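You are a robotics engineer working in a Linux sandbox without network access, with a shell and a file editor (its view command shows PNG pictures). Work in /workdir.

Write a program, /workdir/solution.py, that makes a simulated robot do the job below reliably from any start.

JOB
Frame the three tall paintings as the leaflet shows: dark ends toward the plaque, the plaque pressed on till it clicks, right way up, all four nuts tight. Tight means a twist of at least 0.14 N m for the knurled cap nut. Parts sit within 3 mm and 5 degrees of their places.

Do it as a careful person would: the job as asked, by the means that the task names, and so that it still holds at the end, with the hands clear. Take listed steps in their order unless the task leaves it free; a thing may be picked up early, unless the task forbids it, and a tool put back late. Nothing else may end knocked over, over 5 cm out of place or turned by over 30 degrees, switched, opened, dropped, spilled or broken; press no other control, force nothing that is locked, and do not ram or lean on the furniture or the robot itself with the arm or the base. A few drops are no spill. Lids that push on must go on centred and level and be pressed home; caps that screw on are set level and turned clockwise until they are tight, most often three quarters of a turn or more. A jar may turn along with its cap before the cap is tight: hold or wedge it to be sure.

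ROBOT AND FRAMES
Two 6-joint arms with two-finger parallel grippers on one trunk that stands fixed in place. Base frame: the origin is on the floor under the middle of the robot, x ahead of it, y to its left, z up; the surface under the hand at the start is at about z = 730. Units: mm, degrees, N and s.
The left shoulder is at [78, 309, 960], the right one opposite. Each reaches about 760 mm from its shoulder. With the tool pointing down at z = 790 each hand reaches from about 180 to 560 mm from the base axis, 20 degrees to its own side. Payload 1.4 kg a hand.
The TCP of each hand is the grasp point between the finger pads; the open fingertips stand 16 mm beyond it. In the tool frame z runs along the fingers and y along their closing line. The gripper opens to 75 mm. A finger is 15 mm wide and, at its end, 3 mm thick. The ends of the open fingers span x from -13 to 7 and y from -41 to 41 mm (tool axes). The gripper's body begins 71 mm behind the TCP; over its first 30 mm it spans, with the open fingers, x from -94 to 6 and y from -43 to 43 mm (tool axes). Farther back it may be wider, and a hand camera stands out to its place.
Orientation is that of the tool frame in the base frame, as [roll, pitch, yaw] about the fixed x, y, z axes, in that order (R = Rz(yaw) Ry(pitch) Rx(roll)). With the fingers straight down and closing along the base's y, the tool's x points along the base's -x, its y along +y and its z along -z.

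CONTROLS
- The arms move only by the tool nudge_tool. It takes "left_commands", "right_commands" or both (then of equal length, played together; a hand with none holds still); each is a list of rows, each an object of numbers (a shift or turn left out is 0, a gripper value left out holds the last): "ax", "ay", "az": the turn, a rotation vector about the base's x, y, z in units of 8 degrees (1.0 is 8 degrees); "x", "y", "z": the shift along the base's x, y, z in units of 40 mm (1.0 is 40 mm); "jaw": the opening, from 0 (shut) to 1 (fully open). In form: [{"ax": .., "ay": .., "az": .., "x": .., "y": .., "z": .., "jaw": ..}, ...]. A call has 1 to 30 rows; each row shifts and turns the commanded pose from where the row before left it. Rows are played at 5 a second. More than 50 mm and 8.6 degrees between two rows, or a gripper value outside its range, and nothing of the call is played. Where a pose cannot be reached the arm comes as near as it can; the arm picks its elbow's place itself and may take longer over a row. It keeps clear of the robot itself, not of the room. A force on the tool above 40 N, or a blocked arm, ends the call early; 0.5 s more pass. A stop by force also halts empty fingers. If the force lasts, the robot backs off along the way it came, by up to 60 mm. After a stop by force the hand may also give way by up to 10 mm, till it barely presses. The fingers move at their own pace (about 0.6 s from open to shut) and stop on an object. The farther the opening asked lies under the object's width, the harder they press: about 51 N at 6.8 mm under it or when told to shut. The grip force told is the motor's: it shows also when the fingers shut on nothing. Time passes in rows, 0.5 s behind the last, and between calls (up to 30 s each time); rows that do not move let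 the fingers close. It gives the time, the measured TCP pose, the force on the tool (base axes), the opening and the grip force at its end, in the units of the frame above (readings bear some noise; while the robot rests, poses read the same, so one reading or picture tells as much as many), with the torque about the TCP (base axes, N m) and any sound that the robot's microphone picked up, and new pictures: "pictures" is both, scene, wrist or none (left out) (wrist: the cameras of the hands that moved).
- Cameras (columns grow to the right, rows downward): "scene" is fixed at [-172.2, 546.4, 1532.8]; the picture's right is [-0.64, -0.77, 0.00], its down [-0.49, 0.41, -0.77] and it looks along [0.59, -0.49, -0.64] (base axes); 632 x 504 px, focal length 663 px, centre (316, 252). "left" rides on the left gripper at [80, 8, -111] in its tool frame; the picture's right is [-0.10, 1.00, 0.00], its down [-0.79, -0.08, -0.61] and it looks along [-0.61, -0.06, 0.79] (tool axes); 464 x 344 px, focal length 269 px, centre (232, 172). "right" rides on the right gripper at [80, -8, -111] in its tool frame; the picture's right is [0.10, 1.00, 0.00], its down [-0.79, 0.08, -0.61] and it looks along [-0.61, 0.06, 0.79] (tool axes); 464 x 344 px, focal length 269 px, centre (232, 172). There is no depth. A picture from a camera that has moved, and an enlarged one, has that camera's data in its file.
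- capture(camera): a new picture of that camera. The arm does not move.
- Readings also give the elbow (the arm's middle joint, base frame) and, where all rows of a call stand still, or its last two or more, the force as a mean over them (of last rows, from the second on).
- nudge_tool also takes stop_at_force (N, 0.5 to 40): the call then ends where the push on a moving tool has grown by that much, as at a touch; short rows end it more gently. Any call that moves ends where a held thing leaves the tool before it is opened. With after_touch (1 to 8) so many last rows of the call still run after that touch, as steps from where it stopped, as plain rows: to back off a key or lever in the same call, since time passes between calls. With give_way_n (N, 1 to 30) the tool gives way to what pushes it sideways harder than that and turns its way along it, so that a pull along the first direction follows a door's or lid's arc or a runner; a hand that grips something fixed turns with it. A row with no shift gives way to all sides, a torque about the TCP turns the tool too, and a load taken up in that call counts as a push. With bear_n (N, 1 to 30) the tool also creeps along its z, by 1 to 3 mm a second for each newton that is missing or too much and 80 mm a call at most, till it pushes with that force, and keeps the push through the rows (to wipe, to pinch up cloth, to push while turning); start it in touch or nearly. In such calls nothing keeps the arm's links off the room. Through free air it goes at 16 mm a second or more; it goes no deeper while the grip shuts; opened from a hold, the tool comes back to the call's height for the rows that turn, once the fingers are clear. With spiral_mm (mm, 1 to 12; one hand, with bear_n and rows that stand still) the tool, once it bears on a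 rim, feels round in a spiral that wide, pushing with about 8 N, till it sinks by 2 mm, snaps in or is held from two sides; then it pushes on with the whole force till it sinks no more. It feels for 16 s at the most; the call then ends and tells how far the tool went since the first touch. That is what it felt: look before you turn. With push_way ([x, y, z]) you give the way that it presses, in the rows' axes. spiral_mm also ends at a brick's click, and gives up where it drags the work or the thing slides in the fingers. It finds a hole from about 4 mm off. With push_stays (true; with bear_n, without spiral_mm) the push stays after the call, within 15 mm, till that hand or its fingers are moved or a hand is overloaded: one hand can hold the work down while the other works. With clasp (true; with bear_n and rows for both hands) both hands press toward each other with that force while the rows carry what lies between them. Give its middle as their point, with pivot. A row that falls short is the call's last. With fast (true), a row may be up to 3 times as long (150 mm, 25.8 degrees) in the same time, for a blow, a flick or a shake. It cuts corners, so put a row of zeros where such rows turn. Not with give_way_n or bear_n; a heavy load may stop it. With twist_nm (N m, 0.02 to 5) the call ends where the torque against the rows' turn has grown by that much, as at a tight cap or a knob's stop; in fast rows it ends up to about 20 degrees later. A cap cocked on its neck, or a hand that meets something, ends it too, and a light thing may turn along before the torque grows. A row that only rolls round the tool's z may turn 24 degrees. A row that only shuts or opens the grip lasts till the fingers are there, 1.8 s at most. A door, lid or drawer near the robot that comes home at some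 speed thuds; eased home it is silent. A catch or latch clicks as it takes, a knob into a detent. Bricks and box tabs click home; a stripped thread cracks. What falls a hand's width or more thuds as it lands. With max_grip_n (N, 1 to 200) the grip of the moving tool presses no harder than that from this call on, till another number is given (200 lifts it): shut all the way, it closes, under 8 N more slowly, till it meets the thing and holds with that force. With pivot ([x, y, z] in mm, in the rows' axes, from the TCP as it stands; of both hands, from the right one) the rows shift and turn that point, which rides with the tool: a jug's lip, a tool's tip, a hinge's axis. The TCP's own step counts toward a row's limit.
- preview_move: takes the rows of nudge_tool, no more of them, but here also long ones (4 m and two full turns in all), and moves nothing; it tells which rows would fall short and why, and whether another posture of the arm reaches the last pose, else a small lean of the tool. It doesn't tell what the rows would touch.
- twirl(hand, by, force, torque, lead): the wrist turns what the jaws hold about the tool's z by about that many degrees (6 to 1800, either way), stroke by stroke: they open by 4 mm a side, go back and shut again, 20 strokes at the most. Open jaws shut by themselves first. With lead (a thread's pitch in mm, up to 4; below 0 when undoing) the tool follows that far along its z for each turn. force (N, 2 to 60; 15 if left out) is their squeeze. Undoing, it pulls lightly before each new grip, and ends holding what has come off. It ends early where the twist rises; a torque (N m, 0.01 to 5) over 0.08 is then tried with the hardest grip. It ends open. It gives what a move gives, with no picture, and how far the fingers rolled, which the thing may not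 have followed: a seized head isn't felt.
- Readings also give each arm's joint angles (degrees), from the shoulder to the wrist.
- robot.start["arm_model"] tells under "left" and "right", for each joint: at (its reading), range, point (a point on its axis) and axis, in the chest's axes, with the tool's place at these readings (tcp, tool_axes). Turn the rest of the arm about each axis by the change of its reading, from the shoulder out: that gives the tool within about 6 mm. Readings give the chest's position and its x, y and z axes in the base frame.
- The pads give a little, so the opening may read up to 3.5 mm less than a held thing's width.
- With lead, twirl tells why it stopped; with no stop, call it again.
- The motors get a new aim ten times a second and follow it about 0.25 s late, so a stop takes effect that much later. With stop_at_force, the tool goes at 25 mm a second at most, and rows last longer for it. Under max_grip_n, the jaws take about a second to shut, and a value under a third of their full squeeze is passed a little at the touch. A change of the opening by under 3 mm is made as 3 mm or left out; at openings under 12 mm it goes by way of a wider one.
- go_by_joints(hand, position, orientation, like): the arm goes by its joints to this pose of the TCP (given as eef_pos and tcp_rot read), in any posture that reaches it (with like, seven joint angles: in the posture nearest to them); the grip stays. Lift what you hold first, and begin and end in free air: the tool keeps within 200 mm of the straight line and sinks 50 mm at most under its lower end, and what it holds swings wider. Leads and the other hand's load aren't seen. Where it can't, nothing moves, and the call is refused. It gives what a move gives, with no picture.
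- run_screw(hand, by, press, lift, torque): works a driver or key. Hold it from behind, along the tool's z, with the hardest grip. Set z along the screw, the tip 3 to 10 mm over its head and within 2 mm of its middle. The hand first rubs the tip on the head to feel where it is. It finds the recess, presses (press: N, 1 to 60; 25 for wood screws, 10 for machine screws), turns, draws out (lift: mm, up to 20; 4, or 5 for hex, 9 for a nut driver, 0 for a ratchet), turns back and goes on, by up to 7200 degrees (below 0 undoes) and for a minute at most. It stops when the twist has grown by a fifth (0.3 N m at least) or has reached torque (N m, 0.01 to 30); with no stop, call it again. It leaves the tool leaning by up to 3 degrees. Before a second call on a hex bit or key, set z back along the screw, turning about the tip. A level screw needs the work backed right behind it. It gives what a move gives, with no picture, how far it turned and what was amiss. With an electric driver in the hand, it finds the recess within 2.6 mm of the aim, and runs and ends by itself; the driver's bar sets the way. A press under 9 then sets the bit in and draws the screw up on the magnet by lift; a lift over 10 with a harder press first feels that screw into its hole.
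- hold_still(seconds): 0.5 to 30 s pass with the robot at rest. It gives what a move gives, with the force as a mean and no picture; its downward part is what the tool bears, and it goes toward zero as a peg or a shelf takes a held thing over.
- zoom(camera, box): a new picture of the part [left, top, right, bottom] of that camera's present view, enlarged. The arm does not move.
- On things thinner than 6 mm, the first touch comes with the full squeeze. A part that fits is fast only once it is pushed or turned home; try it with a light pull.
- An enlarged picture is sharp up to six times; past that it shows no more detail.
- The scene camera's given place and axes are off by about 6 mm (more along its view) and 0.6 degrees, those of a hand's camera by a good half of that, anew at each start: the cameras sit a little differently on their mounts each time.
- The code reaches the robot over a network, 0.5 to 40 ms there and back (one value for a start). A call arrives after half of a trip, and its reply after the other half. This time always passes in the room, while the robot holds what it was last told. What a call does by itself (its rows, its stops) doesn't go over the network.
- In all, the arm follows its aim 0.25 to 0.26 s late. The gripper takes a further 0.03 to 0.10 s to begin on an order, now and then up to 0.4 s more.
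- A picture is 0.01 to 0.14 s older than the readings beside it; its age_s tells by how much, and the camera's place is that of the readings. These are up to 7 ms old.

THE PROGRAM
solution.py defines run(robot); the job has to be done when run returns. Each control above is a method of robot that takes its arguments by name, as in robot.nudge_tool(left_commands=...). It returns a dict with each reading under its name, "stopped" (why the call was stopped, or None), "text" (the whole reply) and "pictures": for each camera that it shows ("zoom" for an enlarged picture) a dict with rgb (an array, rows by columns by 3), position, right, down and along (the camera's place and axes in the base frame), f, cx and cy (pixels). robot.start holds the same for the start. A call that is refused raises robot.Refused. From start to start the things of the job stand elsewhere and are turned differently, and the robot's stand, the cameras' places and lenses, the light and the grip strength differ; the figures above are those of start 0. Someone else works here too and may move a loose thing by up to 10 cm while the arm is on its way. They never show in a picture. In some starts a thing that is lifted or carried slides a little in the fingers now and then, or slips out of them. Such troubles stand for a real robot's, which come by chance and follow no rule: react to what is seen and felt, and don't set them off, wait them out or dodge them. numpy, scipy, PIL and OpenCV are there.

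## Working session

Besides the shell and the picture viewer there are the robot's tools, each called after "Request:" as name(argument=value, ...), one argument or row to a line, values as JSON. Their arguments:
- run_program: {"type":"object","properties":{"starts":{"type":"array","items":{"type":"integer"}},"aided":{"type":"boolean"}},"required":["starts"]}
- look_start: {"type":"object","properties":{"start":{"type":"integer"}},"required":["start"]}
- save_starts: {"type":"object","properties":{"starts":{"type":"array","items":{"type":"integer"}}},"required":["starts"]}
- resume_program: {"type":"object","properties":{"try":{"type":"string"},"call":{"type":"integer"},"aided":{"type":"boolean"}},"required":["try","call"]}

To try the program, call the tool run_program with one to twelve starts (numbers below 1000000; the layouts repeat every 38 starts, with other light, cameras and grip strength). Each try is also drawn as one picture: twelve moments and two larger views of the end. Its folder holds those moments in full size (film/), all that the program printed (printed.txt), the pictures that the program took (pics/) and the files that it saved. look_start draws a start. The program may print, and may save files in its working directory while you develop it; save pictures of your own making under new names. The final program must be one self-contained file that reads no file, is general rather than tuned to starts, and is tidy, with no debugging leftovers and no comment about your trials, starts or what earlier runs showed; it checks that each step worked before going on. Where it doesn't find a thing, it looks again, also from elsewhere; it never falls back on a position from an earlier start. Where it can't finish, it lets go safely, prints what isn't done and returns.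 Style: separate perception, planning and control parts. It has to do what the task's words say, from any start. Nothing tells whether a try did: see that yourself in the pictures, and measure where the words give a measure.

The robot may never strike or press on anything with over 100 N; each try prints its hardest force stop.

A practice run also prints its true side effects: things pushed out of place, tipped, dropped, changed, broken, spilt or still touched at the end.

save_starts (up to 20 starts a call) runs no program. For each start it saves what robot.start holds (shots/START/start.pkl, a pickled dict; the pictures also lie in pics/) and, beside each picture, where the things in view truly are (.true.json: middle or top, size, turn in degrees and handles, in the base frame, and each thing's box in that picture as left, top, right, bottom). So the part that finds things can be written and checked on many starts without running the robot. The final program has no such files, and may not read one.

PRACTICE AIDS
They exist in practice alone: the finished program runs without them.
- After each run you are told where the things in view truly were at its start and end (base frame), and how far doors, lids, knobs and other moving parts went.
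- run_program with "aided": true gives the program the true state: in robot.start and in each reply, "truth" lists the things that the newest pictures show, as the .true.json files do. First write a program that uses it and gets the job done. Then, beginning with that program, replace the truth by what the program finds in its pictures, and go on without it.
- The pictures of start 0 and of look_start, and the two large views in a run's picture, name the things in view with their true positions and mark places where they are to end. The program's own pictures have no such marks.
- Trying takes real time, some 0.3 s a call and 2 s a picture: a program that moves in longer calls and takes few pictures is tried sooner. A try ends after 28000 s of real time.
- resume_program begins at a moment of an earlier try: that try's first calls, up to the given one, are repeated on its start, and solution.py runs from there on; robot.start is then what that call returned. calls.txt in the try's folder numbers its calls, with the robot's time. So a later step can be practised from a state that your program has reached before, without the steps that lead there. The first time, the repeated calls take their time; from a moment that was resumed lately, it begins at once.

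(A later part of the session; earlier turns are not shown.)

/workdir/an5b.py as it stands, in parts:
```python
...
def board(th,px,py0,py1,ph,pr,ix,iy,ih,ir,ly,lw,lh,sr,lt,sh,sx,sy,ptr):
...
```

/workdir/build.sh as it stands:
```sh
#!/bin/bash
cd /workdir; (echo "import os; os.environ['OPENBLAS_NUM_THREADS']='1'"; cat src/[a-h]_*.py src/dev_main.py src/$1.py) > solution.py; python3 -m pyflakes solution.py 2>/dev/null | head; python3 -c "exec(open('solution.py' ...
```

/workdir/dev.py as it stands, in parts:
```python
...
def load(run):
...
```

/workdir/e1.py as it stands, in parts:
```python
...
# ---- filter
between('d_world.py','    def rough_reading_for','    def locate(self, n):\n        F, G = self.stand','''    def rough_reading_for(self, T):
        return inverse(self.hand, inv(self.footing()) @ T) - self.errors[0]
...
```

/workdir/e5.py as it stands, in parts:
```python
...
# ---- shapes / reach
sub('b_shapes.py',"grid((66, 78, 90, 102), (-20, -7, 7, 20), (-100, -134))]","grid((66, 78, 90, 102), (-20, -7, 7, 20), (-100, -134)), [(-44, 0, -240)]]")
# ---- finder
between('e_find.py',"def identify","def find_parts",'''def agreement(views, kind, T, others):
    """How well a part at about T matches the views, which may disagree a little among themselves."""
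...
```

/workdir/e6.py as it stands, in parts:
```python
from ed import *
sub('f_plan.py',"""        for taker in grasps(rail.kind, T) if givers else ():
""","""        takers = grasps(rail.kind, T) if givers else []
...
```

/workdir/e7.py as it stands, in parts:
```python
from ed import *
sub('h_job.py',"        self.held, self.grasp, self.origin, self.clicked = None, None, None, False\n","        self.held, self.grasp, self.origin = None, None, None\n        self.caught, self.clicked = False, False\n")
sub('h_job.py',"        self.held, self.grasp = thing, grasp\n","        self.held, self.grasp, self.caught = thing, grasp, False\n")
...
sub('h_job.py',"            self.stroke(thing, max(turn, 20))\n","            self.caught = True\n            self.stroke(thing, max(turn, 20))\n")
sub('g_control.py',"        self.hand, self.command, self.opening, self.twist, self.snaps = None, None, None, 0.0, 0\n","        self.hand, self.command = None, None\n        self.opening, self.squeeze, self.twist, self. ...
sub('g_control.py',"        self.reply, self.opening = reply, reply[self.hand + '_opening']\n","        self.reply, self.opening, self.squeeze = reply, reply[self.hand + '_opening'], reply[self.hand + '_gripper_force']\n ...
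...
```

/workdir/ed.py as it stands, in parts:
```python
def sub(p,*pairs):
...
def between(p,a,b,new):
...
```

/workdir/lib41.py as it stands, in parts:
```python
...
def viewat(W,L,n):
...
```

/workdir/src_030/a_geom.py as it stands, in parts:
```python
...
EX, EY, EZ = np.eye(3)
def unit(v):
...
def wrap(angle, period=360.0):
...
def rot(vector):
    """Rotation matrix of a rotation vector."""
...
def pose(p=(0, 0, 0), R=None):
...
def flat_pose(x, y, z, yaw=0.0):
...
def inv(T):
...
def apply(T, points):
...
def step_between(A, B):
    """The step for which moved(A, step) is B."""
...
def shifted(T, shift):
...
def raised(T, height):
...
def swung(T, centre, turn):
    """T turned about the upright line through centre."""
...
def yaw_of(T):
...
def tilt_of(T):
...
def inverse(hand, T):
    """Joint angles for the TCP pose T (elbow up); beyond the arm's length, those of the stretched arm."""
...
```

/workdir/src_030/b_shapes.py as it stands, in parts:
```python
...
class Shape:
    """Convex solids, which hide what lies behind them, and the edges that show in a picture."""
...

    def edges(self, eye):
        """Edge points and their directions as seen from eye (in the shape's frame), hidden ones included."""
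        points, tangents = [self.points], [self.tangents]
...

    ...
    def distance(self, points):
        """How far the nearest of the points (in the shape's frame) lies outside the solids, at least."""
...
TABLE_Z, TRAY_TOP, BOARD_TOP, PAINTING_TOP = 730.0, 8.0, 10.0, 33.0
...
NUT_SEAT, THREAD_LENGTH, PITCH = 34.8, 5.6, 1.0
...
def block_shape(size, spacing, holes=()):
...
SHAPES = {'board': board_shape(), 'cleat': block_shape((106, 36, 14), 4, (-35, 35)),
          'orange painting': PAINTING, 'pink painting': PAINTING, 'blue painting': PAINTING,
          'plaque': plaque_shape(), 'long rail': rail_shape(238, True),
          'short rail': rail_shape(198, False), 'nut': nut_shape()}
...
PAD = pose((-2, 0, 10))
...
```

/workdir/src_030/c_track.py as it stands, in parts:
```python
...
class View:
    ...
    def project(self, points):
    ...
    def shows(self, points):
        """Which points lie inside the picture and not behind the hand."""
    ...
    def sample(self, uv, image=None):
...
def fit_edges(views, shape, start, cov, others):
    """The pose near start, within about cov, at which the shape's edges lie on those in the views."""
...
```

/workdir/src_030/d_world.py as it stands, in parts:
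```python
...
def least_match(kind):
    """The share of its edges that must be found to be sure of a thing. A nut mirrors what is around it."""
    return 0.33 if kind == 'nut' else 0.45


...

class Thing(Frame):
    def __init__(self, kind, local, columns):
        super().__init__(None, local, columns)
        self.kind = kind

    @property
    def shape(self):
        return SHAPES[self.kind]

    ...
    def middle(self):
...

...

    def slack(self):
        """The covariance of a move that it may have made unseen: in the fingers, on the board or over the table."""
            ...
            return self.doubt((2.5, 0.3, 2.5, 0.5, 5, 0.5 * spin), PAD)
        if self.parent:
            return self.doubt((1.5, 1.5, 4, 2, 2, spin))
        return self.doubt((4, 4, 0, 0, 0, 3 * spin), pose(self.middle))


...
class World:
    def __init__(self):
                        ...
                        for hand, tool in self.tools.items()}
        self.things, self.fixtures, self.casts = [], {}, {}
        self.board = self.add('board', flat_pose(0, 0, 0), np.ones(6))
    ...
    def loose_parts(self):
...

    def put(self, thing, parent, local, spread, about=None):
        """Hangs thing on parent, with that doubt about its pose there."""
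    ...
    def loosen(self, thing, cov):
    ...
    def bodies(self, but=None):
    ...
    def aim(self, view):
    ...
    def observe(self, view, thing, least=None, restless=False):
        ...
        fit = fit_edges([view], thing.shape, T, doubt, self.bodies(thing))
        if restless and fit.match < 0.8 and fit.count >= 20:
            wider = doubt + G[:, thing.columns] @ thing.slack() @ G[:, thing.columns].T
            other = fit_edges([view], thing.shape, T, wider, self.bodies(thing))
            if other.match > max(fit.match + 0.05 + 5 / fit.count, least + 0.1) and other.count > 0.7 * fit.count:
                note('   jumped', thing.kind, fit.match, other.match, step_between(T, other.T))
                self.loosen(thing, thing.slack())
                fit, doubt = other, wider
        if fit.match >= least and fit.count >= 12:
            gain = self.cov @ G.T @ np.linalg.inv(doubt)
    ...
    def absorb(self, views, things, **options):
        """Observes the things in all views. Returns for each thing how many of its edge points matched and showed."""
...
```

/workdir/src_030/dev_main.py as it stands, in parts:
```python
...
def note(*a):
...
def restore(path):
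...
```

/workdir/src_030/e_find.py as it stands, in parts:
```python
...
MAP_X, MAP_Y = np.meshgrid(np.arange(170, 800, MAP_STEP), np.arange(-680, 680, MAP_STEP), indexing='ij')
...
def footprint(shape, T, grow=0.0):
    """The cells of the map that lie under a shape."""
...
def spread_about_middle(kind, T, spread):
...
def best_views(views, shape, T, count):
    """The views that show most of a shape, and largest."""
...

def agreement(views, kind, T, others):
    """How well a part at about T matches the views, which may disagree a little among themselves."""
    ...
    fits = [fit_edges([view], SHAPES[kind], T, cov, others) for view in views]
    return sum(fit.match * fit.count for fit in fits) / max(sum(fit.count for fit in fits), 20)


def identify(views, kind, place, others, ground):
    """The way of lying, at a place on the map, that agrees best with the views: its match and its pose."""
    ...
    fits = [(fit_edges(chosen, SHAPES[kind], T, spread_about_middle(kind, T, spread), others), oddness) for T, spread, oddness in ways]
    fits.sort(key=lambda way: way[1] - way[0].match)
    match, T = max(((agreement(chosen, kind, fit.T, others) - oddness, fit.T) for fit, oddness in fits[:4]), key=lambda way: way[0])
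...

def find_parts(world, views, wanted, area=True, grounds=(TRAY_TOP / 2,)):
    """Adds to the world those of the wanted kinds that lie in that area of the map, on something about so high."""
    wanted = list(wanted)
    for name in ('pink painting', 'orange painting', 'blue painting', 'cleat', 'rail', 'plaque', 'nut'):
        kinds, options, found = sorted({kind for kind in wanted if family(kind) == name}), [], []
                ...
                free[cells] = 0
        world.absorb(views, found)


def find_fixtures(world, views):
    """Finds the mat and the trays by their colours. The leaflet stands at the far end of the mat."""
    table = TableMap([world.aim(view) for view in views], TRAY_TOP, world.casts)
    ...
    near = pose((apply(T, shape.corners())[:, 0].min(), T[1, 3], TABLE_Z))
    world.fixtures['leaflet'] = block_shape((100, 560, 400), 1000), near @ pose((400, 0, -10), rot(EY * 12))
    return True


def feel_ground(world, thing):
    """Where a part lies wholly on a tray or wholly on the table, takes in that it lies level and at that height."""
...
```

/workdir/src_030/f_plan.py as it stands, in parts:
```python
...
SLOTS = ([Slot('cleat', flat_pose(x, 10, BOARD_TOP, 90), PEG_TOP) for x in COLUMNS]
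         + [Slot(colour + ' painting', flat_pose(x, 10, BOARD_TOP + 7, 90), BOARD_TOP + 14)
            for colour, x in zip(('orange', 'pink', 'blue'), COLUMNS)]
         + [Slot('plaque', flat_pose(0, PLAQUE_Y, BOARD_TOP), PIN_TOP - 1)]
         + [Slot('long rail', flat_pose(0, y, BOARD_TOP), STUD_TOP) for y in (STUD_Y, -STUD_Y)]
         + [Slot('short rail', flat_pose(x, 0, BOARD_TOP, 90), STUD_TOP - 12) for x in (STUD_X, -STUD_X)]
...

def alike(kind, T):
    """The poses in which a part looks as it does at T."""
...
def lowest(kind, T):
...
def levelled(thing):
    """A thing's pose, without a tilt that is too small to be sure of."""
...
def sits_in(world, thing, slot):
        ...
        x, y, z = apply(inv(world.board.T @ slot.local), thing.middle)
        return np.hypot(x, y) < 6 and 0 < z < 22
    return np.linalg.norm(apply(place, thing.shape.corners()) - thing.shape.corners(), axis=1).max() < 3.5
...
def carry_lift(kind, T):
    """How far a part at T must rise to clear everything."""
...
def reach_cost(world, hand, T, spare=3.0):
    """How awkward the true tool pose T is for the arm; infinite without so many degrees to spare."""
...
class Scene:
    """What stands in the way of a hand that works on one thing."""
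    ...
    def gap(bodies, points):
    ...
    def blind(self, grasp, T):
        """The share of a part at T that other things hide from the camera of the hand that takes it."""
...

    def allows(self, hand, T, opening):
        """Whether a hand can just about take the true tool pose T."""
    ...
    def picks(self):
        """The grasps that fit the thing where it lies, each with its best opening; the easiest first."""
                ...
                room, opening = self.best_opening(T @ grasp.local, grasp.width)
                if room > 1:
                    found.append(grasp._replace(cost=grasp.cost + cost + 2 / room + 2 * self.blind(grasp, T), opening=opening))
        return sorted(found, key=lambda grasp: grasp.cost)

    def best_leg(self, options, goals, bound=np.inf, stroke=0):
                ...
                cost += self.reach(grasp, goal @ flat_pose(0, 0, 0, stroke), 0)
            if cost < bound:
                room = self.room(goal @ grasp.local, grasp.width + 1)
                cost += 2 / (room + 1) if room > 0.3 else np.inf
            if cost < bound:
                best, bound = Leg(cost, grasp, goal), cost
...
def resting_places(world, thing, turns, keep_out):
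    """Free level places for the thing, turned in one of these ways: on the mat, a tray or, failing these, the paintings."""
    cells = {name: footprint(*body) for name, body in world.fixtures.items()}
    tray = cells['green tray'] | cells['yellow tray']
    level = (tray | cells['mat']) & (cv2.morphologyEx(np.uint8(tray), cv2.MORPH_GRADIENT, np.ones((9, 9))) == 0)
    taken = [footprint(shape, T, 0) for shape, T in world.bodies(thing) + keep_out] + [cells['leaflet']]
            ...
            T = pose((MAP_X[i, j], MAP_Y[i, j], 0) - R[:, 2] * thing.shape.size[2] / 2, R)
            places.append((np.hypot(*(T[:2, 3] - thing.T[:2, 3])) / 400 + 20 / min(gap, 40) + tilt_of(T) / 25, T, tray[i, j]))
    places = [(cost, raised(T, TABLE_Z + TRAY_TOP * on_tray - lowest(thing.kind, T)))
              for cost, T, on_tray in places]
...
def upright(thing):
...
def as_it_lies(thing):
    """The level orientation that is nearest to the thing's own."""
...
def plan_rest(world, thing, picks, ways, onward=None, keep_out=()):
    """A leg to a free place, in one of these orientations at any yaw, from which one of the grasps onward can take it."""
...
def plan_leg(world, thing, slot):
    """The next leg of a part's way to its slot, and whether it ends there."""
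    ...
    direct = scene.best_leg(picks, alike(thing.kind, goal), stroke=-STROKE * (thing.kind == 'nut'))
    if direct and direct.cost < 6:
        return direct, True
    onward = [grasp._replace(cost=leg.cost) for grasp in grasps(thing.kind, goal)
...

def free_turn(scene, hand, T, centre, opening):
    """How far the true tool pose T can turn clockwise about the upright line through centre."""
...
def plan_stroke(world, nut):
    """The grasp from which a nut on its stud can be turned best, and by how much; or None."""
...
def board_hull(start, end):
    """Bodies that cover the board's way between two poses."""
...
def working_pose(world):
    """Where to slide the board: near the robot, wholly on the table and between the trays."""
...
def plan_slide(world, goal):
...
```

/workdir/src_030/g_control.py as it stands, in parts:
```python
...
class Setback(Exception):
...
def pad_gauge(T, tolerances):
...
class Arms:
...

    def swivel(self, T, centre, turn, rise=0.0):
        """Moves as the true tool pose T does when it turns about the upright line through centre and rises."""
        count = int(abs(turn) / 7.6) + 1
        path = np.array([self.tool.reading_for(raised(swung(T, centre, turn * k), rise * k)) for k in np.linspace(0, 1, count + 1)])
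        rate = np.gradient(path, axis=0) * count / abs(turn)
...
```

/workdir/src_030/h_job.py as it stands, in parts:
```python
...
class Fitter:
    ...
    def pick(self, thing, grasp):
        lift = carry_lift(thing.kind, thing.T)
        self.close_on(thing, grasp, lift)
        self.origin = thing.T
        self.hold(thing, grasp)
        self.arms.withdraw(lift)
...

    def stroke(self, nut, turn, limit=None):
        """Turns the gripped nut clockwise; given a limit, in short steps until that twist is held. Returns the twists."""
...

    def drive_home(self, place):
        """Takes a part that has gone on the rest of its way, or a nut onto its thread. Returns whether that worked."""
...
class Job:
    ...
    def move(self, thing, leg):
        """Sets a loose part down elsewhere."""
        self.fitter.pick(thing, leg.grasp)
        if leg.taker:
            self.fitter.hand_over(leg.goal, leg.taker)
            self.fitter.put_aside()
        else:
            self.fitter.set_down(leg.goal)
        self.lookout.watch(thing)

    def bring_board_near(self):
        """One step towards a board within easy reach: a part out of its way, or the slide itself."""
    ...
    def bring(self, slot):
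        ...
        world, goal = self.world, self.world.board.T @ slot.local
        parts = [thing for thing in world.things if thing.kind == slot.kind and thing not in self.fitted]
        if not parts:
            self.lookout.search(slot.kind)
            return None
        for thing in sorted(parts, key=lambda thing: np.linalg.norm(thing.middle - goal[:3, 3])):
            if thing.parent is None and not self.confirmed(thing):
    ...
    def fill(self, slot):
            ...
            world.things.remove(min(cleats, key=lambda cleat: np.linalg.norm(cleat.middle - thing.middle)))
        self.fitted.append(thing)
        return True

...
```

```bash
cd /workdir
python3 - <<'E'
from ed import *
sub('b_shapes.py','''    def edges(self, eye):
''','''    def attach(self, other, T):
        """Adds the solids and edges of another, upright shape that stands at T."""
        normals = other.normals @ T[:3, :3].T
        self.normals, self.offsets = np.r_[self.normals, normals], np.r_[self.offsets, other.offsets + normals @ T[:3, 3]]
        self.points = np.r_[self.points, apply(T, other.points)]
        self.tangents = np.r_[self.tangents, other.tangents @ T[:3, :3].T]
        self.turned += [(*apply(T, np.array(point)), radius) for *point, radius in other.turned]
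        self.domes += [(apply(T, centre), radii) for centre, radii in other.domes]

    def edges(self, eye):
''')
sub('d_world.py','''A nut mirrors what is around it."""
    return 0.33 if kind == 'nut' else 0.45''','''Brass mirrors what is around it."""
    return 0.33 if kind in ('nut', 'plaque') else 0.45''',
'''class Thing(Frame):
    def __init__(self, kind, local, columns):
        super().__init__(None, local, columns)
        self.kind = kind
''','''class Thing(Frame):
    """The board or a part. It keeps the grasps that were tried on it where it lies, and whether it has been set down."""

    def __init__(self, kind, local, columns):
        super().__init__(None, local, columns)
        self.kind, self.tried, self.relayed, self.fitted = kind, [], False, False
''',
'''        if self.parent:
            return self.doubt((1.5, 1.5, 4, 2, 2, spin))
''','''        if self.fitted:
            return self.doubt((0.8, 0.8, 0.8, 0.4, 0.3, 0.3 * spin))
        if self.parent:
            return self.doubt((1.5, 1.5, 4, 2, 2, 1) if spin else (0.6, 0.6, 3, 1.5, 1.5, 0))
''',
'''    def put(self, thing, parent''','''    def whole(self, thing):
        """A thing's shape with all that sits on it, and the bodies of all else."""
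        riders, shape = [other for other in self.things if other.parent is thing], Shape(thing.shape.size)
        for part, T in [(thing.shape, np.eye(4))] + [(rider.shape, rider.local) for rider in riders]:
            shape.attach(part, T)
        return shape, [(other.shape, other.T) for other in self.things if other is not thing and other not in riders]

    def put(self, thing, parent''',
'''            other = fit_edges([view], thing.shape, T, wider, self.bodies(thing))
            if other.match > max(fit.match + 0.05 + 5 / fit.count, least + 0.1) and other.count > 0.7 * fit.count:
                note('   jumped', thing.kind, fit.match, other.match, step_between(T, other.T))
                self.loosen(thing, thing.slack())
                fit, doubt = other, wider
''','''            shape, others = self.whole(thing)
            near, far = (fit_edges([view], shape, T, cov, others) for cov in (doubt, wider))
            if far.match > max(near.match + 0.05 + 5 / max(near.count, 1), least + 0.1) and far.count > 0.7 * near.count:
                note('   jumped', thing.kind, near.match, far.match, step_between(T, far.T))
                self.loosen(thing, thing.slack())
                fit, doubt = far, wider
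''',
"if restless and fit.match < 0.8 and fit.count >= 20:","if restless and not thing.fitted and fit.match < 0.8 and fit.count >= 20:")

sub('e_find.py','''def agreement(views''','''def bore_vote(view, kind, T):
    """A gain in match where a nut at T would show its dark hole and does; a loss where it doesn't."""
    angles = np.radians(np.arange(0, 360, 22.5))
    inside, outside = (apply(T, radius * np.c_[np.cos(angles), np.sin(angles), 0 * angles]) for radius in (1.5, 5.5))
    if kind != 'nut' or unit(T[:3, 3] - view.T[:3, 3]) @ T[:3, 2] < 0.5 or not view.shows(outside).all():
        return 0.0
    dark, bright = (np.log(view.sample(view.project(ring)[0][None])[0, :, :2].sum(1) + 16) for ring in (inside, outside))
    return float(np.interp(np.percentile(bright - dark, 20), (0.1, 0.4), (-0.05, 0.2)))


def agreement(views''',
'''    return sum(fit.match * fit.count for fit in fits) / max(sum(fit.count for fit in fits), 20)
''','''    total = sum((fit.match + bore_vote(view, kind, fit.T)) * fit.count for view, fit in zip(views, fits))
    return total / max(sum(fit.count for fit in fits), 20)
''',
"fits.sort(key=lambda way: way[1] - way[0].match)","fits.sort(key=lambda way: way[1] - way[0].match - max((bore_vote(view, kind, way[0].T) for view in chosen), default=0))",
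"('pink painting', 'orange painting', 'blue painting', 'cleat', 'rail', 'plaque', 'nut')","('pink painting', 'blue painting', 'cleat', 'orange painting', 'rail', 'plaque', 'nut')",
'''        world.absorb(views, found)
''','''        world.absorb(views, found)
        for thing in found:
            drop_double(world, views, thing)
''',
'''def find_parts(''','''def drop_double(world, views, thing):
    """Where a part has been found inside another, one of them is mistaken: forgets that which fits the views worse."""
    for other in world.loose_parts():
        if other is not thing and other.shape.distance(apply(inv(other.T), thing.middle[None])) < -2:
            world.things.remove(min(thing, other, key=lambda part: agreement(
                best_views([world.aim(view) for view in views], part.shape, part.T, 4), part.kind, part.T, [])))
            return


def find_parts(''',
'''    """Finds the mat and the trays by their colours. The leaflet stands at the far end of the mat."""''','''    """Finds the mat, the trays and the bare table beside them by their colours. The leaflet stands at the mat's far end."""''',
'''    world.fixtures['leaflet'] = block_shape((100, 560, 400), 1000), near @ pose((400, 0, -10), rot(EY * 12))
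''','''    world.fixtures['leaflet'] = block_shape((100, 560, 400), 1000), near @ pose((400, 0, -10), rot(EY * 12))
    rags = cv2.morphologyEx(np.uint8((table.saturation > 0.5) & ~covered), cv2.MORPH_OPEN, np.ones((15, 15)))
    beside = footprint(*world.fixtures['green tray'], 120) | footprint(*world.fixtures['yellow tray'], 120)
    world.bare = beside & table.seen & (np.abs(MAP_X - near[0, 3] - 140) < 155) & (cv2.dilate(rags, np.ones((51, 51))) == 0)
''')
sub('d_world.py',"self.things, self.fixtures, self.casts = [], {}, {}","self.things, self.fixtures, self.casts, self.bare = [], {}, {}, None")
E
cat > an61.py <<'E'
exec(open('lib41.py').read()); note=lambda *a:None
# nut identification on logged examinations
import sys
def cases(run):
    L=pickle.load(open(f'runs/{run}/log.pkl','rb'));cks=sorted(int(re.findall(r'ck_(\d+)',p)[0]) for p in glob.glob(f'runs/{run}/ck_*.pkl'))
    for line in open(f'runs/{run}/notes.txt'):
        m=re.match(r'\[(\d+)\] examine nut \[(.*?)\] (\S+) (\d) (\S+) (\S+) (\S+)',line)
        if not m: continue
        n=int(m[1]);ck=[c for c in cks if c<=n]
        if not ck: continue
        W=restore(f'runs/{run}/ck_{ck[-1]}.pkl').world
        zs=[k for k in range(n-16,n+1) if L[k][0]=='zoom'][-int(m[4]):]
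        yield n,W,np.array(m[2].split(),float),float(m[3]),float(m[5]),float(m[6]),float(m[7]),[viewat(W,L,k) for k in zs]
for run in sys.argv[1:]:
    for i,(n,W,mid,t0,k0,m0,t1,V) in enumerate(cases(run)):
        if run.endswith('17') and i>8: break
        g=max(mid[2]-8-TABLE_Z,0)
        m,T=identify(V,'nut',(*mid[:2],0),[],g)
        U=pose(mid+EZ*8,rot(EY*180))
        print(run,n,mid,'was',t0,k0,m0,t1,'now',round(m,2),round(tilt_of(T)),apply(T,EZ*8)[2].round(1),[round(bore_vote(v,'nut',fit_edges([v],SHAPES['nut'],T,np.eye(6)*.5,[]).T),2) for v in V])
E
./build.sh exp19; python3 an61.py 030_start17 030_start32 030_start19 030_start5 030_start2
```

```text
030_start17 930 [510.03 231.2  746.06] was 0.4 0.49 0.5 2.08 now 0.46 3 742.2 [0.0, 0.0]
030_start17 991 [509.41 232.2  746.56] was 1.28 0.5 0.5 2.56 now 0.43 3 741.0 [0.0, 0.0]
030_start17 1318 [362.63 208.81 738.05] was 0.14 0.73 0.72 0.5 now 0.7 3 738.3 [0.0, 0.0]
030_start17 1573 [546.13 256.31 746.42] was 0.58 0.52 0.52 2.35 now 0.44 3 740.8 [0.0, 0.0]
030_start17 1609 [545.35 258.02 742.  ] was 0.0 0.01 0.02 0.09 now 0.04 41 741.8 [0.0, 0.0]
030_start17 1639 [514.3  269.22 750.11] was 2.68 0.56 0.58 2.17 now 0.65 179 742.4 [0.2, 0.2]
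030_start17 1876 [510.74 268.83 750.08] was 1.61 0.58 0.57 2.16 now 0.63 177 740.9 [0.2, 0.2]
030_start17 2079 [509.67 267.66 751.05] was 1.68 0.6 0.58 1.77 now 0.66 177 741.0 [0.2, 0.2]
030_start17 2291 [509.1  267.   750.77] was 1.78 0.58 0.57 1.74 now 0.63 177 741.0 [0.2, 0.2]
030_start32 833 [428.59 243.82 746.01] was 0.53 0.55 0.54 4.37 now 0.5 3 743.4 [0.0, 0.0]
030_start32 1128 [516.08 241.34 746.05] was 0.08 0.5 0.53 2.32 now 0.5 5 745.4 [0.0, 0.0]
030_start32 1387 [554.28 258.26 746.28] was 0.64 0.54 0.54 2.56 now 0.5 3 742.6 [0.0, 0.0]
030_start32 1709 [506.4  -47.65 775.09] was 2.69 0.6 0.6 3.35 now 0.59 6 775.8 [0.0, 0.0]
030_start32 1938 [319.   342.55 746.18] was 91.01 0.24 0.49 93.25 now 0.48 91 737.9 [0.0, 0.0, 0.0]
030_start32 1986 [356.88 348.61 746.22] was 1.09 0.65 0.67 3.31 now 0.66 4 745.5 [0.0, 0.0]
030_start19 854 [454.03  66.97 746.15] was 0.08 0.76 0.72 0.74 now 0.7 1 743.5 [0.0, 0.0]
030_start19 1310 [345.21  69.87 746.31] was 0.58 0.58 0.58 1.67 now 0.56 1 745.1 [0.0, 0.0]
030_start19 1603 [228.1  121.69 742.75] was 32.62 0.6 0.57 34.15 now 0.56 33 740.0 [0.0, 0.0, 0.0]
030_start19 1649 [267.52 117.01 746.38] was 1.55 0.57 0.56 2.09 now 0.59 2 745.2 [0.0, 0.0]
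030_start19 1891 [410.8   71.39 746.27] was 0.41 0.55 0.53 1.84 now 0.47 2 743.4 [0.0, 0.0]
030_start5 729 [582.19 147.84 746.13] was 0.28 0.73 0.73 4.84 now 0.73 3 743.4 [0.0, 0.0]
030_start5 781 [392.2  104.65 738.36] was 0.5 0.66 0.66 3.43 now 0.64 1 736.1 [0.0, 0.0]
030_start5 1060 [511.88 154.94 746.12] was 0.56 0.55 0.55 2.49 now 0.53 4 745.4 [0.0, 0.0]
030_start5 1309 [637.48 135.55 745.76] was 0.44 0.73 0.72 3.79 now 0.64 2 741.1 [0.0, 0.0]
030_start5 1328 [637.4  135.6  745.84] was 0.24 0.0 0.0 0.14 now 0.0 0 746.1 [0.0, 0.0]
030_start5 1358 [654.41 189.97 744.83] was 1.5 0.71 0.68 2.57 now 0.59 0 741.1 [0.0, 0.0]
030_start5 1551 [574.76  36.53 778.14] was 2.02 0.64 0.63 0.99 now 0.55 2 773.4 [0.0, 0.0]
030_start5 1561 [432.05 231.29 746.32] was 0.18 0.52 0.54 2.64 now 0.5 1 742.8 [0.0, 0.0]
030_start5 1575 [575.23  34.99 777.73] was 1.76 0.65 0.65 2.97 now 0.54 1 773.9 [0.0, 0.0]
030_start5 1946 [590.3   33.   772.75] was 2.25 0.6 0.61 2.49 now 0.57 2 768.6 [0.0, 0.0]
030_start5 2085 [434.48 230.65 745.55] was 2.16 0.59 0.58 1.83 now 0.5 2 741.9 [0.0, 0.0]
030_start2 950 [422.64 192.88 746.16] was 4.84 0.53 0.54 3.0 now 0.53 3 744.1 [0.0, 0.0]
030_start2 1201 [504.17 222.74 746.17] was 0.58 0.53 0.53 2.24 now 0.44 2 742.0 [0.0, 0.0]
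030_start2 1518 [558.03 224.74 746.31] was 0.47 0.65 0.66 2.88 now 0.65 4 747.3 [0.0, 0.0]
030_start2 1793 [612.31 226.69 746.07] was 0.62 0.73 0.73 1.42 now 0.69 2 742.5 [0.0, 0.0]
```

```bash
cd /workdir; cat > an62.py <<'E'
src=open('an61.py').read();exec(src[:src.index('for run in sys')])
def contrast(view,T):
    a=np.radians(np.arange(0,360,22.5));i,o=(apply(T,r*np.c_[np.cos(a),np.sin(a),0*a]) for r in (1.5,5.5))
    d,b=(np.log(view.sample(view.project(r)[0][None])[0,:,:2].sum(1)+16) for r in (i,o));return round(float(np.percentile(b-d,20)),2)
for run in sys.argv[1:]:
    out=[]
    for i,(n,W,mid,t0,k0,m0,t1,V) in enumerate(cases(run)):
        if run.endswith('17') and i>8: break
        U=pose(mid+EZ*4,rot(EY*180));f=fit_edges(V,SHAPES['nut'],U,spread_about_middle('nut',U,(3,3,4,3,3,.1)),[])
        out.append((n,[contrast(v,fit_edges([v],SHAPES['nut'],f.T,np.eye(6)*.5,[]).T) for v in V]))
    print(run,out)
E
python3 an62.py 030_start17 030_start32 030_start19 030_start5 030_start2
```

```text
030_start17 [(930, [0.16, -0.64]), (991, [0.02, -0.66]), (1318, [-0.9, -0.9]), (1573, [0.4, -0.65]), (1609, [-0.01, -0.0]), (1639, [1.16, 1.42]), (1876, [1.21, 1.39]), (2079, [1.32, 1.68]), (2291, [1.35, 1.45])]
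030_start32 [(833, [0.12, -0.73]), (1128, [0.36, -0.78]), (1387, [0.06, -0.67]), (1709, [-0.87, -0.76]), (1938, [-0.46, -0.69, -0.63]), (1986, [-0.88, -0.9])]
030_start19 [(854, [-0.84, -0.72]), (1310, [0.43, -0.79]), (1603, [0.05, 0.06, -0.99]), (1649, [-0.23, -0.74]), (1891, [0.3, -0.78])]
030_start5 [(729, [-0.7, -0.55]), (781, [-0.8, -0.65]), (1060, [-0.62, -0.63]), (1309, [-0.63, -0.55]), (1328, [-0.0, -0.0]), (1358, [-0.68, -0.66]), (1551, [-0.72, -0.61]), (1561, [-0.6, -0.65]), (1575, [-0.87, -0.64]), (1946, [-0.56, -0.7]), (2085, [-0.55, -0.57])]
030_start2 [(950, [-0.76, -0.66]), (1201, [-0.18, -0.65]), (1518, [-0.9, -0.91]), (1793, [-0.9, -0.76])]
```

```bash
cd /workdir; python3 - <<'E'
from ed import *
sub('e_find.py',"(0.1, 0.4), (-0.05, 0.2)","(0.45, 0.9), (-0.05, 0.3)")
sub('f_plan.py',"return np.hypot(x, y) < 6 and 0 < z < 22","return np.hypot(x, y) < 10.5 and 0 < z < 22",
'''                if room > 1:
                    found.append(grasp._replace(cost=grasp.cost + cost + 2 / room + 2 * self.blind(grasp, T), opening=opening))
''','''                if room > 1:
                    cost += 2 / room + 2 * self.blind(grasp, T) + sum(similarity(grasp, old) for old in self.thing.tried)
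                    found.append(grasp._replace(cost=grasp.cost + cost, opening=opening))
''',
'''def alike(kind, T):''','''def similarity(grasp, other):
    """From 0 to 1: how much two grasps of a part are the same."""
    turn = np.linalg.norm(step_between(grasp.local, other.local)[3:])
    return (grasp.hand == other.hand) * (0.2 + 0.8 * max(1 - turn / 50, 0))


def alike(kind, T):''',
'''            if cost < bound:
                room = self.room(goal @ grasp.local, grasp.width + 1)
                cost += 2 / (room + 1) if room > 0.3 else np.inf
''','''            if cost < bound:
                room = self.room(goal @ grasp.local, grasp.width + 1)
                cost += 2 / (room + 1) + 3 * self.touchy(grasp, goal) if room > 0.3 else np.inf
''',
'''    def allows(self''','''    def touchy(self, grasp, T):
        """Whether the pose T gets out of reach if the part tips a little in the fingers."""
        tipped = [T @ grasp.local @ PAD @ pose(R=rot(EY * turn)) @ inv(PAD) for turn in (3, -3)]
        return any(reach_cost(self.world, grasp.hand, tool, spare=-1) == np.inf for tool in tipped)

    def allows(self''',
'''on the mat, a tray or, failing these, the paintings."""''','''on the mat, a tray, the table or the paintings."""''',
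"level = (tray | cells['mat']) &","level = (tray | cells['mat'] | world.bare) &",
'''            places.append((np.hypot(*(T[:2, 3] - thing.T[:2, 3])) / 400 + 20 / min(gap, 40) + tilt_of(T) / 25, T, tray[i, j]))
''','''            cost = np.hypot(*(T[:2, 3] - thing.T[:2, 3])) / 400 + 20 / min(gap, 40) + tilt_of(T) / 25
            places.append((cost + 1.5 * (not tray[i, j] and not cells['mat'][i, j]), T, tray[i, j]))
''',
'''    if direct and direct.cost < 6:
''','''    if direct and (direct.cost < 2.5 or thing.relayed and not thing.tried):
''')
sub('h_job.py','''        self.fitter.pick(thing, leg.grasp)
        if leg.taker:''','''        self.fitter.pick(thing, leg.grasp)
        thing.relayed = upright(thing)
        if leg.taker:''',
'''            self.fitter.set_down(leg.goal)
        self.lookout.watch(thing)
''','''            self.fitter.set_down(leg.goal)
        thing.tried.clear()
        self.lookout.watch(thing)
''',
'''        lift = carry_lift(thing.kind, thing.T)
        self.close_on(thing, grasp, lift)
''','''        lift = carry_lift(thing.kind, thing.T)
        thing.tried.append(grasp)
        self.close_on(thing, grasp, lift)
''',
'''        parts = [thing for thing in world.things if thing.kind == slot.kind and thing not in self.fitted]
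''','''        parts = [thing for thing in world.things if thing.kind == slot.kind and not thing.fitted]
''',
"sorted(parts, key=lambda thing: np.linalg.norm(thing.middle - goal[:3, 3])):","sorted(parts, key=lambda thing: turn_of(thing, goal)):",
'''        self.fitted.append(thing)
''','''        thing.fitted = True
        self.fitted.append(thing)
''')
sub('f_plan.py','''def free_turn(''','''def turn_of(thing, goal):
    """Orders the parts for a slot: one that lies there already, then those least tried and nearest."""
    distance = np.linalg.norm(thing.middle - goal[:3, 3])
    return distance > 40, len(thing.tried) // 2, distance


def free_turn(''')
between('h_job.py','    def stroke(self','    def drive_home','''    def stroke(self, nut, turn, limit=None, drag=np.zeros(3)):
        """Turns the gripped nut clockwise; given a limit, in short steps until that twist is held. Returns the twists."""
        arms, T, centre = self.arms, self.arms.tool.T, nut.T[:3, 3]
        step, rate, twists = turn / (turn // 15 if limit else 1), drag / turn - EZ * PITCH / 360, []
        with contextlib.suppress(Setback):
            for done in np.arange(0, turn - 1, step):
                arms.swivel(shifted(swung(T, centre, -done), done * rate), centre + done * rate, -step, step * rate)
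                twists.append(arms.twist)
                if limit and np.sum(np.array(twists) > limit) == 3:
                    break
        return np.array(twists)

    def tighten(self, nut):
        """Screws a nut down, stroke by stroke, until it resists. The grip slips well before the thread could strip."""
        world, arms, plan = self.world, self.arms, plan_stroke(self.world, nut)
        if plan is None:
            raise Setback("a nut can't be reached for turning")
        grasp, turn = plan
        note('strokes', grasp.hand, turn, round(np.degrees(np.arcsin(grasp.local[2, 0]))))

        def above(height):
            return raised(flat_pose(*nut.T[:3, 3], yaw) @ grasp.local, height)

        yaw, home, recent = yaw_of(levelled(nut)), None, int(np.ceil(900 / turn))
        heights, idle, resisted = [], [0.1], 0
        arms.use(grasp.hand)
        arms.travel(above(25), opening=grasp.opening)
        while len(heights) < 6 * recent:
            heights.append(self.lookout.nut_height(nut))
            stalled, low = len(heights) > recent and heights[-1 - recent] - heights[-1] < 0.6, heights[-1] < 2.5
            if stalled and not low:
                raise Setback("a nut doesn't run down its stud")
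            # A stroke that is off centre drags the light frame along; the next one drags it back.
            home = nut.middle if home is None else home
            drag = np.clip(0.7 * (home - nut.middle), -3.5, 3.5) * (1, 1, 0)
            arms.servo(above(np.clip(1.5 - heights[-1], -1.5, 0.7)), pad_gauge(above(0), (1.5, 2, 1.5)))
            self.pinch(nut, grasp, TURNING_GRIP * (1.4 if stalled else 1))
            limit = np.median(idle) + TIGHT_TWIST if low else None
            twists = self.stroke(nut, turn, limit, drag)
            note('stroke', heights[-1], twists, arms.opening, yaw_of(world.board.T), drag[:2])
            arms.grip(grasp.opening)
            if low:
                resisted += np.sum(twists > limit)
            else:
                idle += list(twists)
            if resisted >= 3 or low and np.sum(twists > limit) >= 2:
                world.loosen(world.board, world.board.slack() * 0.2)
                arms.withdraw(30)
                self.lookout.nut_height(nut)
                return
            turned = wrap(yaw_of(above(0)) - yaw_of(arms.tool.T) - 120) + 120
            arms.steer(raised(arms.tool.T, 7), pad_gauge(arms.tool.T, (2, 2, 3)))
            arms.swivel(swung(above(7), nut.middle, -turned), nut.middle, turned)
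            arms.sync(arms.command)
        raise Setback("a nut doesn't get tight")

''')
sub('g_control.py','''    def swivel(self, T, centre, turn, rise=0.0):
        """Moves as the true tool pose T does when it turns about the upright line through centre and rises."""''','''    def swivel(self, T, centre, turn, shift=np.zeros(3)):
        """Moves as the true tool pose T does when it turns about the upright line through centre and shifts."""''',
"raised(swung(T, centre, turn * k), rise * k)","shifted(swung(T, centre, turn * k), shift * k)")
E
cat an26.py | head -50
```

```text
# offline planner check on the surveyed worlds
from devp import *
import sys
def lean_of(g):return round(np.degrees(np.arcsin(g.local[2,0])))
for s in [int(a) for a in sys.argv[1:]] or SET:
    W=pickle.load(open(f'/tmp/F{s}.pkl','rb'));W.fixtures={k:(block_shape(sh.size,1000),T) for k,(sh,T) in W.fixtures.items()};t0=time.time()
    G=working_pose(W);leg=plan_slide(W,G);print(s,'board',W.board.T[:2,3].round(),round(yaw_of(W.board.T)),'->',G[:2,3].round(),round(yaw_of(G)),leg and (leg.grasp.hand[0],lean_of(leg.grasp),round(leg.cost,1)),end=' | ')
    W.board.local=G
    for slot in SLOTS:
        c=[t for t in W.loose_parts() if t.kind==slot.kind]
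        if not c:print('none',end=' ');continue
        g=W.board.T@slot.local;t=min(c,key=lambda t:np.linalg.norm(t.middle-g[:3,3]));print(slot.kind[:2],end=':')
        for k in range(4):
            leg,final=plan_leg(W,t,slot)
            if leg is None:print('FAIL',t.middle.round(),end=' ');break
            print(f'{leg.grasp.hand[0]}{lean_of(leg.grasp)}'+(f'({leg.cost:.0f})' if leg.cost>4 else ''),end=' ' if final else '>')
            if final:break
            t.local=leg.goal if tilt_of(leg.goal)<1 else flat_pose(*leg.goal[:2,3],lowest(t.kind,leg.goal),yaw_of(leg.goal))
        t.parent,t.local=W.board,slot.local
        if slot.kind=='nut':
            p=plan_stroke(W,t);print('S',p and (p[0].hand[0],lean_of(p[0]),p[1]),end=' ')
    print('t',round(time.time()-t0))
```

```bash
cd /workdir; cat truth.py; python3 - <<'E'
from truth import truth
for s in (14,29):
  for t in truth(s): print({k:v for k,v in t.items() if k not in('box','handles')})
E
```

```text
import json,glob
def truth(s):
    out={}
    for c in ('scene','left','right'):
        for t in json.load(open(f'/workdir/shots/{s}/pics/000_{c}.true.json'))['things']:
            out[(t['name'],tuple(t['centre']))]=t
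    return list(out.values())
{'name': 'frame back board', 'centre': [552.0, -42.0, 752.0], 'size': [238.0, 198.0, 44.0], 'yaw': -88.0, 'tilt': 0, 'foot_top_z': [730.0, 774.0]}
{'name': 'mounting cleat', 'centre': [452.0, -218.0, 745.0], 'size': [36.0, 106.0, 14.0], 'yaw': -90.0, 'tilt': 0, 'foot_top_z': [738.0, 752.0]}
{'name': 'tall orange painting', 'centre': [600.0, -310.0, 746.0], 'size': [50.0, 120.0, 16.0], 'yaw': -90.0, 'tilt': 0, 'foot_top_z': [738.0, 754.0]}
{'name': 'mounting cleat', 'centre': [452.0, -284.0, 745.0], 'size': [36.0, 106.0, 14.0], 'yaw': -90.0, 'tilt': 0, 'foot_top_z': [738.0, 752.0]}
{'name': 'tall pink painting', 'centre': [582.0, -388.0, 746.0], 'size': [50.0, 120.0, 16.0], 'yaw': -79.0, 'tilt': 0, 'foot_top_z': [738.0, 754.0]}
{'name': 'mounting cleat', 'centre': [452.0, -350.0, 745.0], 'size': [36.0, 106.0, 14.0], 'yaw': -90.0, 'tilt': 0, 'foot_top_z': [738.0, 752.0]}
{'name': 'tall blue painting', 'centre': [600.0, -228.0, 746.0], 'size': [50.0, 120.0, 16.0], 'yaw': -90.0, 'tilt': 0, 'foot_top_z': [738.0, 754.0]}
{'name': 'long frame rail', 'centre': [505.0, 394.0, 748.0], 'size': [238.0, 18.0, 24.0], 'yaw': 163.0, 'tilt': 10, 'foot_top_z': [730.0, 767.0]}
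{'name': 'short frame rail', 'centre': [371.0, 154.0, 739.0], 'size': [198.0, 18.0, 24.0], 'yaw': -95.0, 'tilt': 90, 'foot_top_z': [730.0, 748.0]}
{'name': 'long frame rail', 'centre': [533.0, 309.0, 750.0], 'size': [238.0, 18.0, 24.0], 'yaw': -3.0, 'tilt': 0, 'foot_top_z': [738.0, 762.0]}
{'name': 'short frame rail', 'centre': [529.0, 213.0, 750.0], 'size': [198.0, 18.0, 24.0], 'yaw': -3.0, 'tilt': 0, 'foot_top_z': [738.0, 762.0]}
{'name': 'title plaque', 'centre': [452.0, -408.0, 745.0], 'size': [60.0, 16.0, 14.0], 'yaw': 0.0, 'tilt': 0, 'foot_top_z': [738.0, 752.0]}
{'name': 'knurled cap nut', 'centre': [445.0, 160.0, 746.0], 'size': [19.0, 19.0, 16.0], 'yaw': -93.0, 'tilt': 0, 'foot_top_z': [738.0, 754.0]}
{'name': 'knurled cap nut', 'centre': [497.0, 178.0, 746.0], 'size': [19.0, 19.0, 16.0], 'yaw': -107.0, 'tilt': 0, 'foot_top_z': [738.0, 754.0]}
{'name': 'knurled cap nut', 'centre': [553.0, 155.0, 746.0], 'size': [19.0, 19.0, 16.0], 'yaw': -93.0, 'tilt': 0, 'foot_top_z': [738.0, 754.0]}
{'name': 'knurled cap nut', 'centre': [578.0, 251.0, 746.0], 'size': [19.0, 19.0, 16.0], 'yaw': 175.0, 'tilt': 0, 'foot_top_z': [738.0, 754.0]}
{'name': 'frame back board', 'centre': [392.0, 3.0, 752.0], 'size': [238.0, 198.0, 44.0], 'yaw': -170.0, 'tilt': 0, 'foot_top_z': [730.0, 774.0]}
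{'name': 'mounting cleat', 'centre': [352.0, -168.0, 745.0], 'size': [36.0, 106.0, 14.0], 'yaw': -90.0, 'tilt': 0, 'foot_top_z': [738.0, 752.0]}
{'name': 'tall orange painting', 'centre': [500.0, -260.0, 746.0], 'size': [50.0, 120.0, 16.0], 'yaw': -90.0, 'tilt': 0, 'foot_top_z': [738.0, 754.0]}
{'name': 'mounting cleat', 'centre': [352.0, -234.0, 745.0], 'size': [36.0, 106.0, 14.0], 'yaw': -90.0, 'tilt': 0, 'foot_top_z': [738.0, 752.0]}
{'name': 'tall pink painting', 'centre': [485.0, -360.0, 746.0], 'size': [50.0, 120.0, 16.0], 'yaw': -78.0, 'tilt': 0, 'foot_top_z': [738.0, 754.0]}
{'name': 'mounting cleat', 'centre': [352.0, -300.0, 745.0], 'size': [36.0, 106.0, 14.0], 'yaw': -90.0, 'tilt': 0, 'foot_top_z': [738.0, 752.0]}
{'name': 'tall blue painting', 'centre': [500.0, -178.0, 746.0], 'size': [50.0, 120.0, 16.0], 'yaw': -90.0, 'tilt': 0, 'foot_top_z': [738.0, 754.0]}
{'name': 'long frame rail', 'centre': [356.0, 442.0, 747.0], 'size': [238.0, 18.0, 24.0], 'yaw': 172.0, 'tilt': 16, 'foot_top_z': [730.0, 765.0]}
{'name': 'short frame rail', 'centre': [427.0, 309.0, 750.0], 'size': [198.0, 18.0, 24.0], 'yaw': -2.0, 'tilt': 0, 'foot_top_z': [738.0, 762.0]}
{'name': 'long frame rail', 'centre': [429.0, 357.0, 750.0], 'size': [238.0, 18.0, 24.0], 'yaw': -2.0, 'tilt': 0, 'foot_top_z': [738.0, 762.0]}
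{'name': 'short frame rail', 'centre': [434.0, 250.0, 750.0], 'size': [198.0, 18.0, 24.0], 'yaw': 170.0, 'tilt': 0, 'foot_top_z': [738.0, 762.0]}
{'name': 'title plaque', 'centre': [352.0, -358.0, 745.0], 'size': [60.0, 16.0, 14.0], 'yaw': 0.0, 'tilt': 0, 'foot_top_z': [738.0, 752.0]}
{'name': 'knurled cap nut', 'centre': [279.0, 245.0, 739.0], 'size': [19.0, 19.0, 16.0], 'yaw': -99.0, 'tilt': 90, 'foot_top_z': [726.0, 751.0]}
{'name': 'knurled cap nut', 'centre': [397.0, 205.0, 746.0], 'size': [19.0, 19.0, 16.0], 'yaw': -92.0, 'tilt': 0, 'foot_top_z': [738.0, 754.0]}
{'name': 'knurled cap nut', 'centre': [451.0, 203.0, 746.0], 'size': [19.0, 19.0, 16.0], 'yaw': -92.0, 'tilt': 0, 'foot_top_z': [738.0, 754.0]}
{'name': 'knurled cap nut', 'centre': [505.0, 202.0, 746.0], 'size': [19.0, 19.0, 16.0], 'yaw': -92.0, 'tilt': 0, 'foot_top_z': [738.0, 754.0]}
```

```bash
cd /workdir; ls -d runs/02[6-9]* runs/030* | tr '\n' ' '; cat > an63.py <<'E'
# offline: redo the stock from a run's pictures, then play the planner through with ideal moves
exec(open('lib41.py').read()); note=lambda *a:None
import sys
from truth import truth
KIND={'frame back board':'board','mounting cleat':'cleat','tall orange painting':'orange painting','tall pink painting':'pink painting','tall blue painting':'blue painting','title plaque':'plaque','long frame rail':'long rail','short frame rail':'short rail','knurled cap nut':'nut'}
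def lean_of(g):return -round(np.degrees(np.arcsin(g.local[2,0])))
def stock(run):
    L=pickle.load(open(f'runs/{run}/log.pkl','rb'));ck=min(int(re.findall(r'ck_(\d+)',p)[0]) for p in glob.glob(f'runs/{run}/ck_*.pkl'))
    W=World();V=[]
    for n in range(1,min(ck,98)):
        if L[n][0]=='capture':
            v=viewat(W,L,n);k=n
            while L[k][0]!='go_by_joints':k-=1
            a=L[k][1];v.lag=inverse(v.hand,pose(a['position'],Rotation.from_euler('xyz',a['orientation'],degrees=True).as_matrix()))-v.joints;V.append(v)
    class A: pass
    lo=Lookout(W,None);lo.survey=lambda shift=0:[] if shift else V
    assert lo.take_stock()
    s=int(run.split('start')[1]);TT=[(KIND[t['name']],np.array(t['centre']),t['tilt']) for t in truth(s%38) if t['name'] in KIND]
    for k,c,tilt in TT:
        m=[t for t in W.things if t.kind==k and np.linalg.norm(t.middle-c)<28]
        if not m: print('MISSING',k,c,tilt,end='; ')
        elif abs(tilt_of(m[0].T)-tilt)>12: print('TILT',k,round(tilt_of(m[0].T)),tilt,end='; ')
    return W
def land(t,leg,W):
    if leg.taker:
        t.local=leg.goal;l=plan_rest(W,t,[leg.taker],as_it_lies(t))
        if not l: print('NOASIDE',end=' ');t.local=flat_pose(400,250,738,0)
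        else: t.local=l.goal
    else: t.local=leg.goal if tilt_of(leg.goal)<1 or tilt_of(leg.goal)>45 else flat_pose(*leg.goal[:2,3],lowest(t.kind,leg.goal),yaw_of(leg.goal))
def play(W):
    G=working_pose(W);way=board_hull(W.board.T,G)
    for t in W.loose_parts():
        if Scene.gap([(shape, inv(T)) for shape, T in way], apply(t.T, t.shape.points) * (1, 1, 0) + EZ * (TABLE_Z + 5)) < 5:
            leg=plan_rest(W,t,Scene(W,t).picks(),as_it_lies(t),keep_out=way);print('CLEAR',t.kind,leg and (leg.goal[:2,3].round(),round(leg.cost,1)),end=' ')
            if leg: t.local=leg.goal
    leg=plan_slide(W,G);print('B',W.board.T[:2,3].round(),'->',G[:2,3].round(),round(yaw_of(G)),leg and (leg.grasp.hand[0],lean_of(leg.grasp)),end=' | ')
    W.board.local=G
    for slot in SLOTS:
        c=[t for t in W.loose_parts() if t.kind==slot.kind]
        if not c:print('none',end=' ');continue
        g=W.board.T@slot.local;t=min(c,key=lambda t:turn_of(t,g));print(slot.kind[:2],end=':')
        for k in range(5):
            leg,final=plan_leg(W,t,slot)
            if leg is None:print('FAIL',t.middle.round(),end=' ');break
            print(f'{leg.grasp.hand[0]}{lean_of(leg.grasp)}'+(f'({leg.cost:.0f})' if leg.cost>(3 if final else 5) else ''),end=' ' if final else 'H' if leg.taker else '>')
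            if final:break
            t.relayed=upright(t);land(t,leg,W)
        t.parent,t.local=W.board,slot.local
        if slot.kind=='nut':
            p=plan_stroke(W,t);print('S'+(f'{p[0].hand[0]}{lean_of(p[0])}/{p[1]}' if p else 'FAIL'),end=' ')
for run in sys.argv[1:]:
    t0=time.time();print(run,end=' ');f=f'/tmp/W_{run}.pkl'
    if os.environ.get('OLD') and os.path.exists(f): W=pickle.load(open(f,'rb'))
    else: W=stock(run);pickle.dump(W,open(f,'wb'))
    play(W);print('t',round(time.time()-t0),flush=True)
E
./build.sh exp19; (python3 an63.py 030_start{0,2,5,9,14,17,19,32} > /tmp/o1 2>&1 &  python3 an63.py 027_start{1,9,14,34} 028_start{10,18,29,35} > /tmp/o2 2>&1; wait); cat /tmp/o1 /tmp/o2
```

```text
runs/026_start12 runs/027_start0 runs/027_start1 runs/027_start14 runs/027_start17 runs/027_start19 runs/027_start2 runs/027_start32 runs/027_start34 runs/027_start5 runs/027_start9 runs/028_start0 runs/028_start1 runs/028_start10 runs/028_start14 runs/028_start18 runs/028_start19 runs/028_start29 runs/028_start32 runs/028_start34 runs/028_start9 runs/029_start0 runs/029_start14 runs/029_start29 runs/029_start34 runs/029_start9 runs/030_start0 runs/030_start14 runs/030_start17 runs/030_start19 runs/030_start2 runs/030_start32 runs/030_start5 runs/030_start9 
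Still running in the background as job /tmp/bash_jobs.1000/60d96e0cf5be (pid 8159).
```

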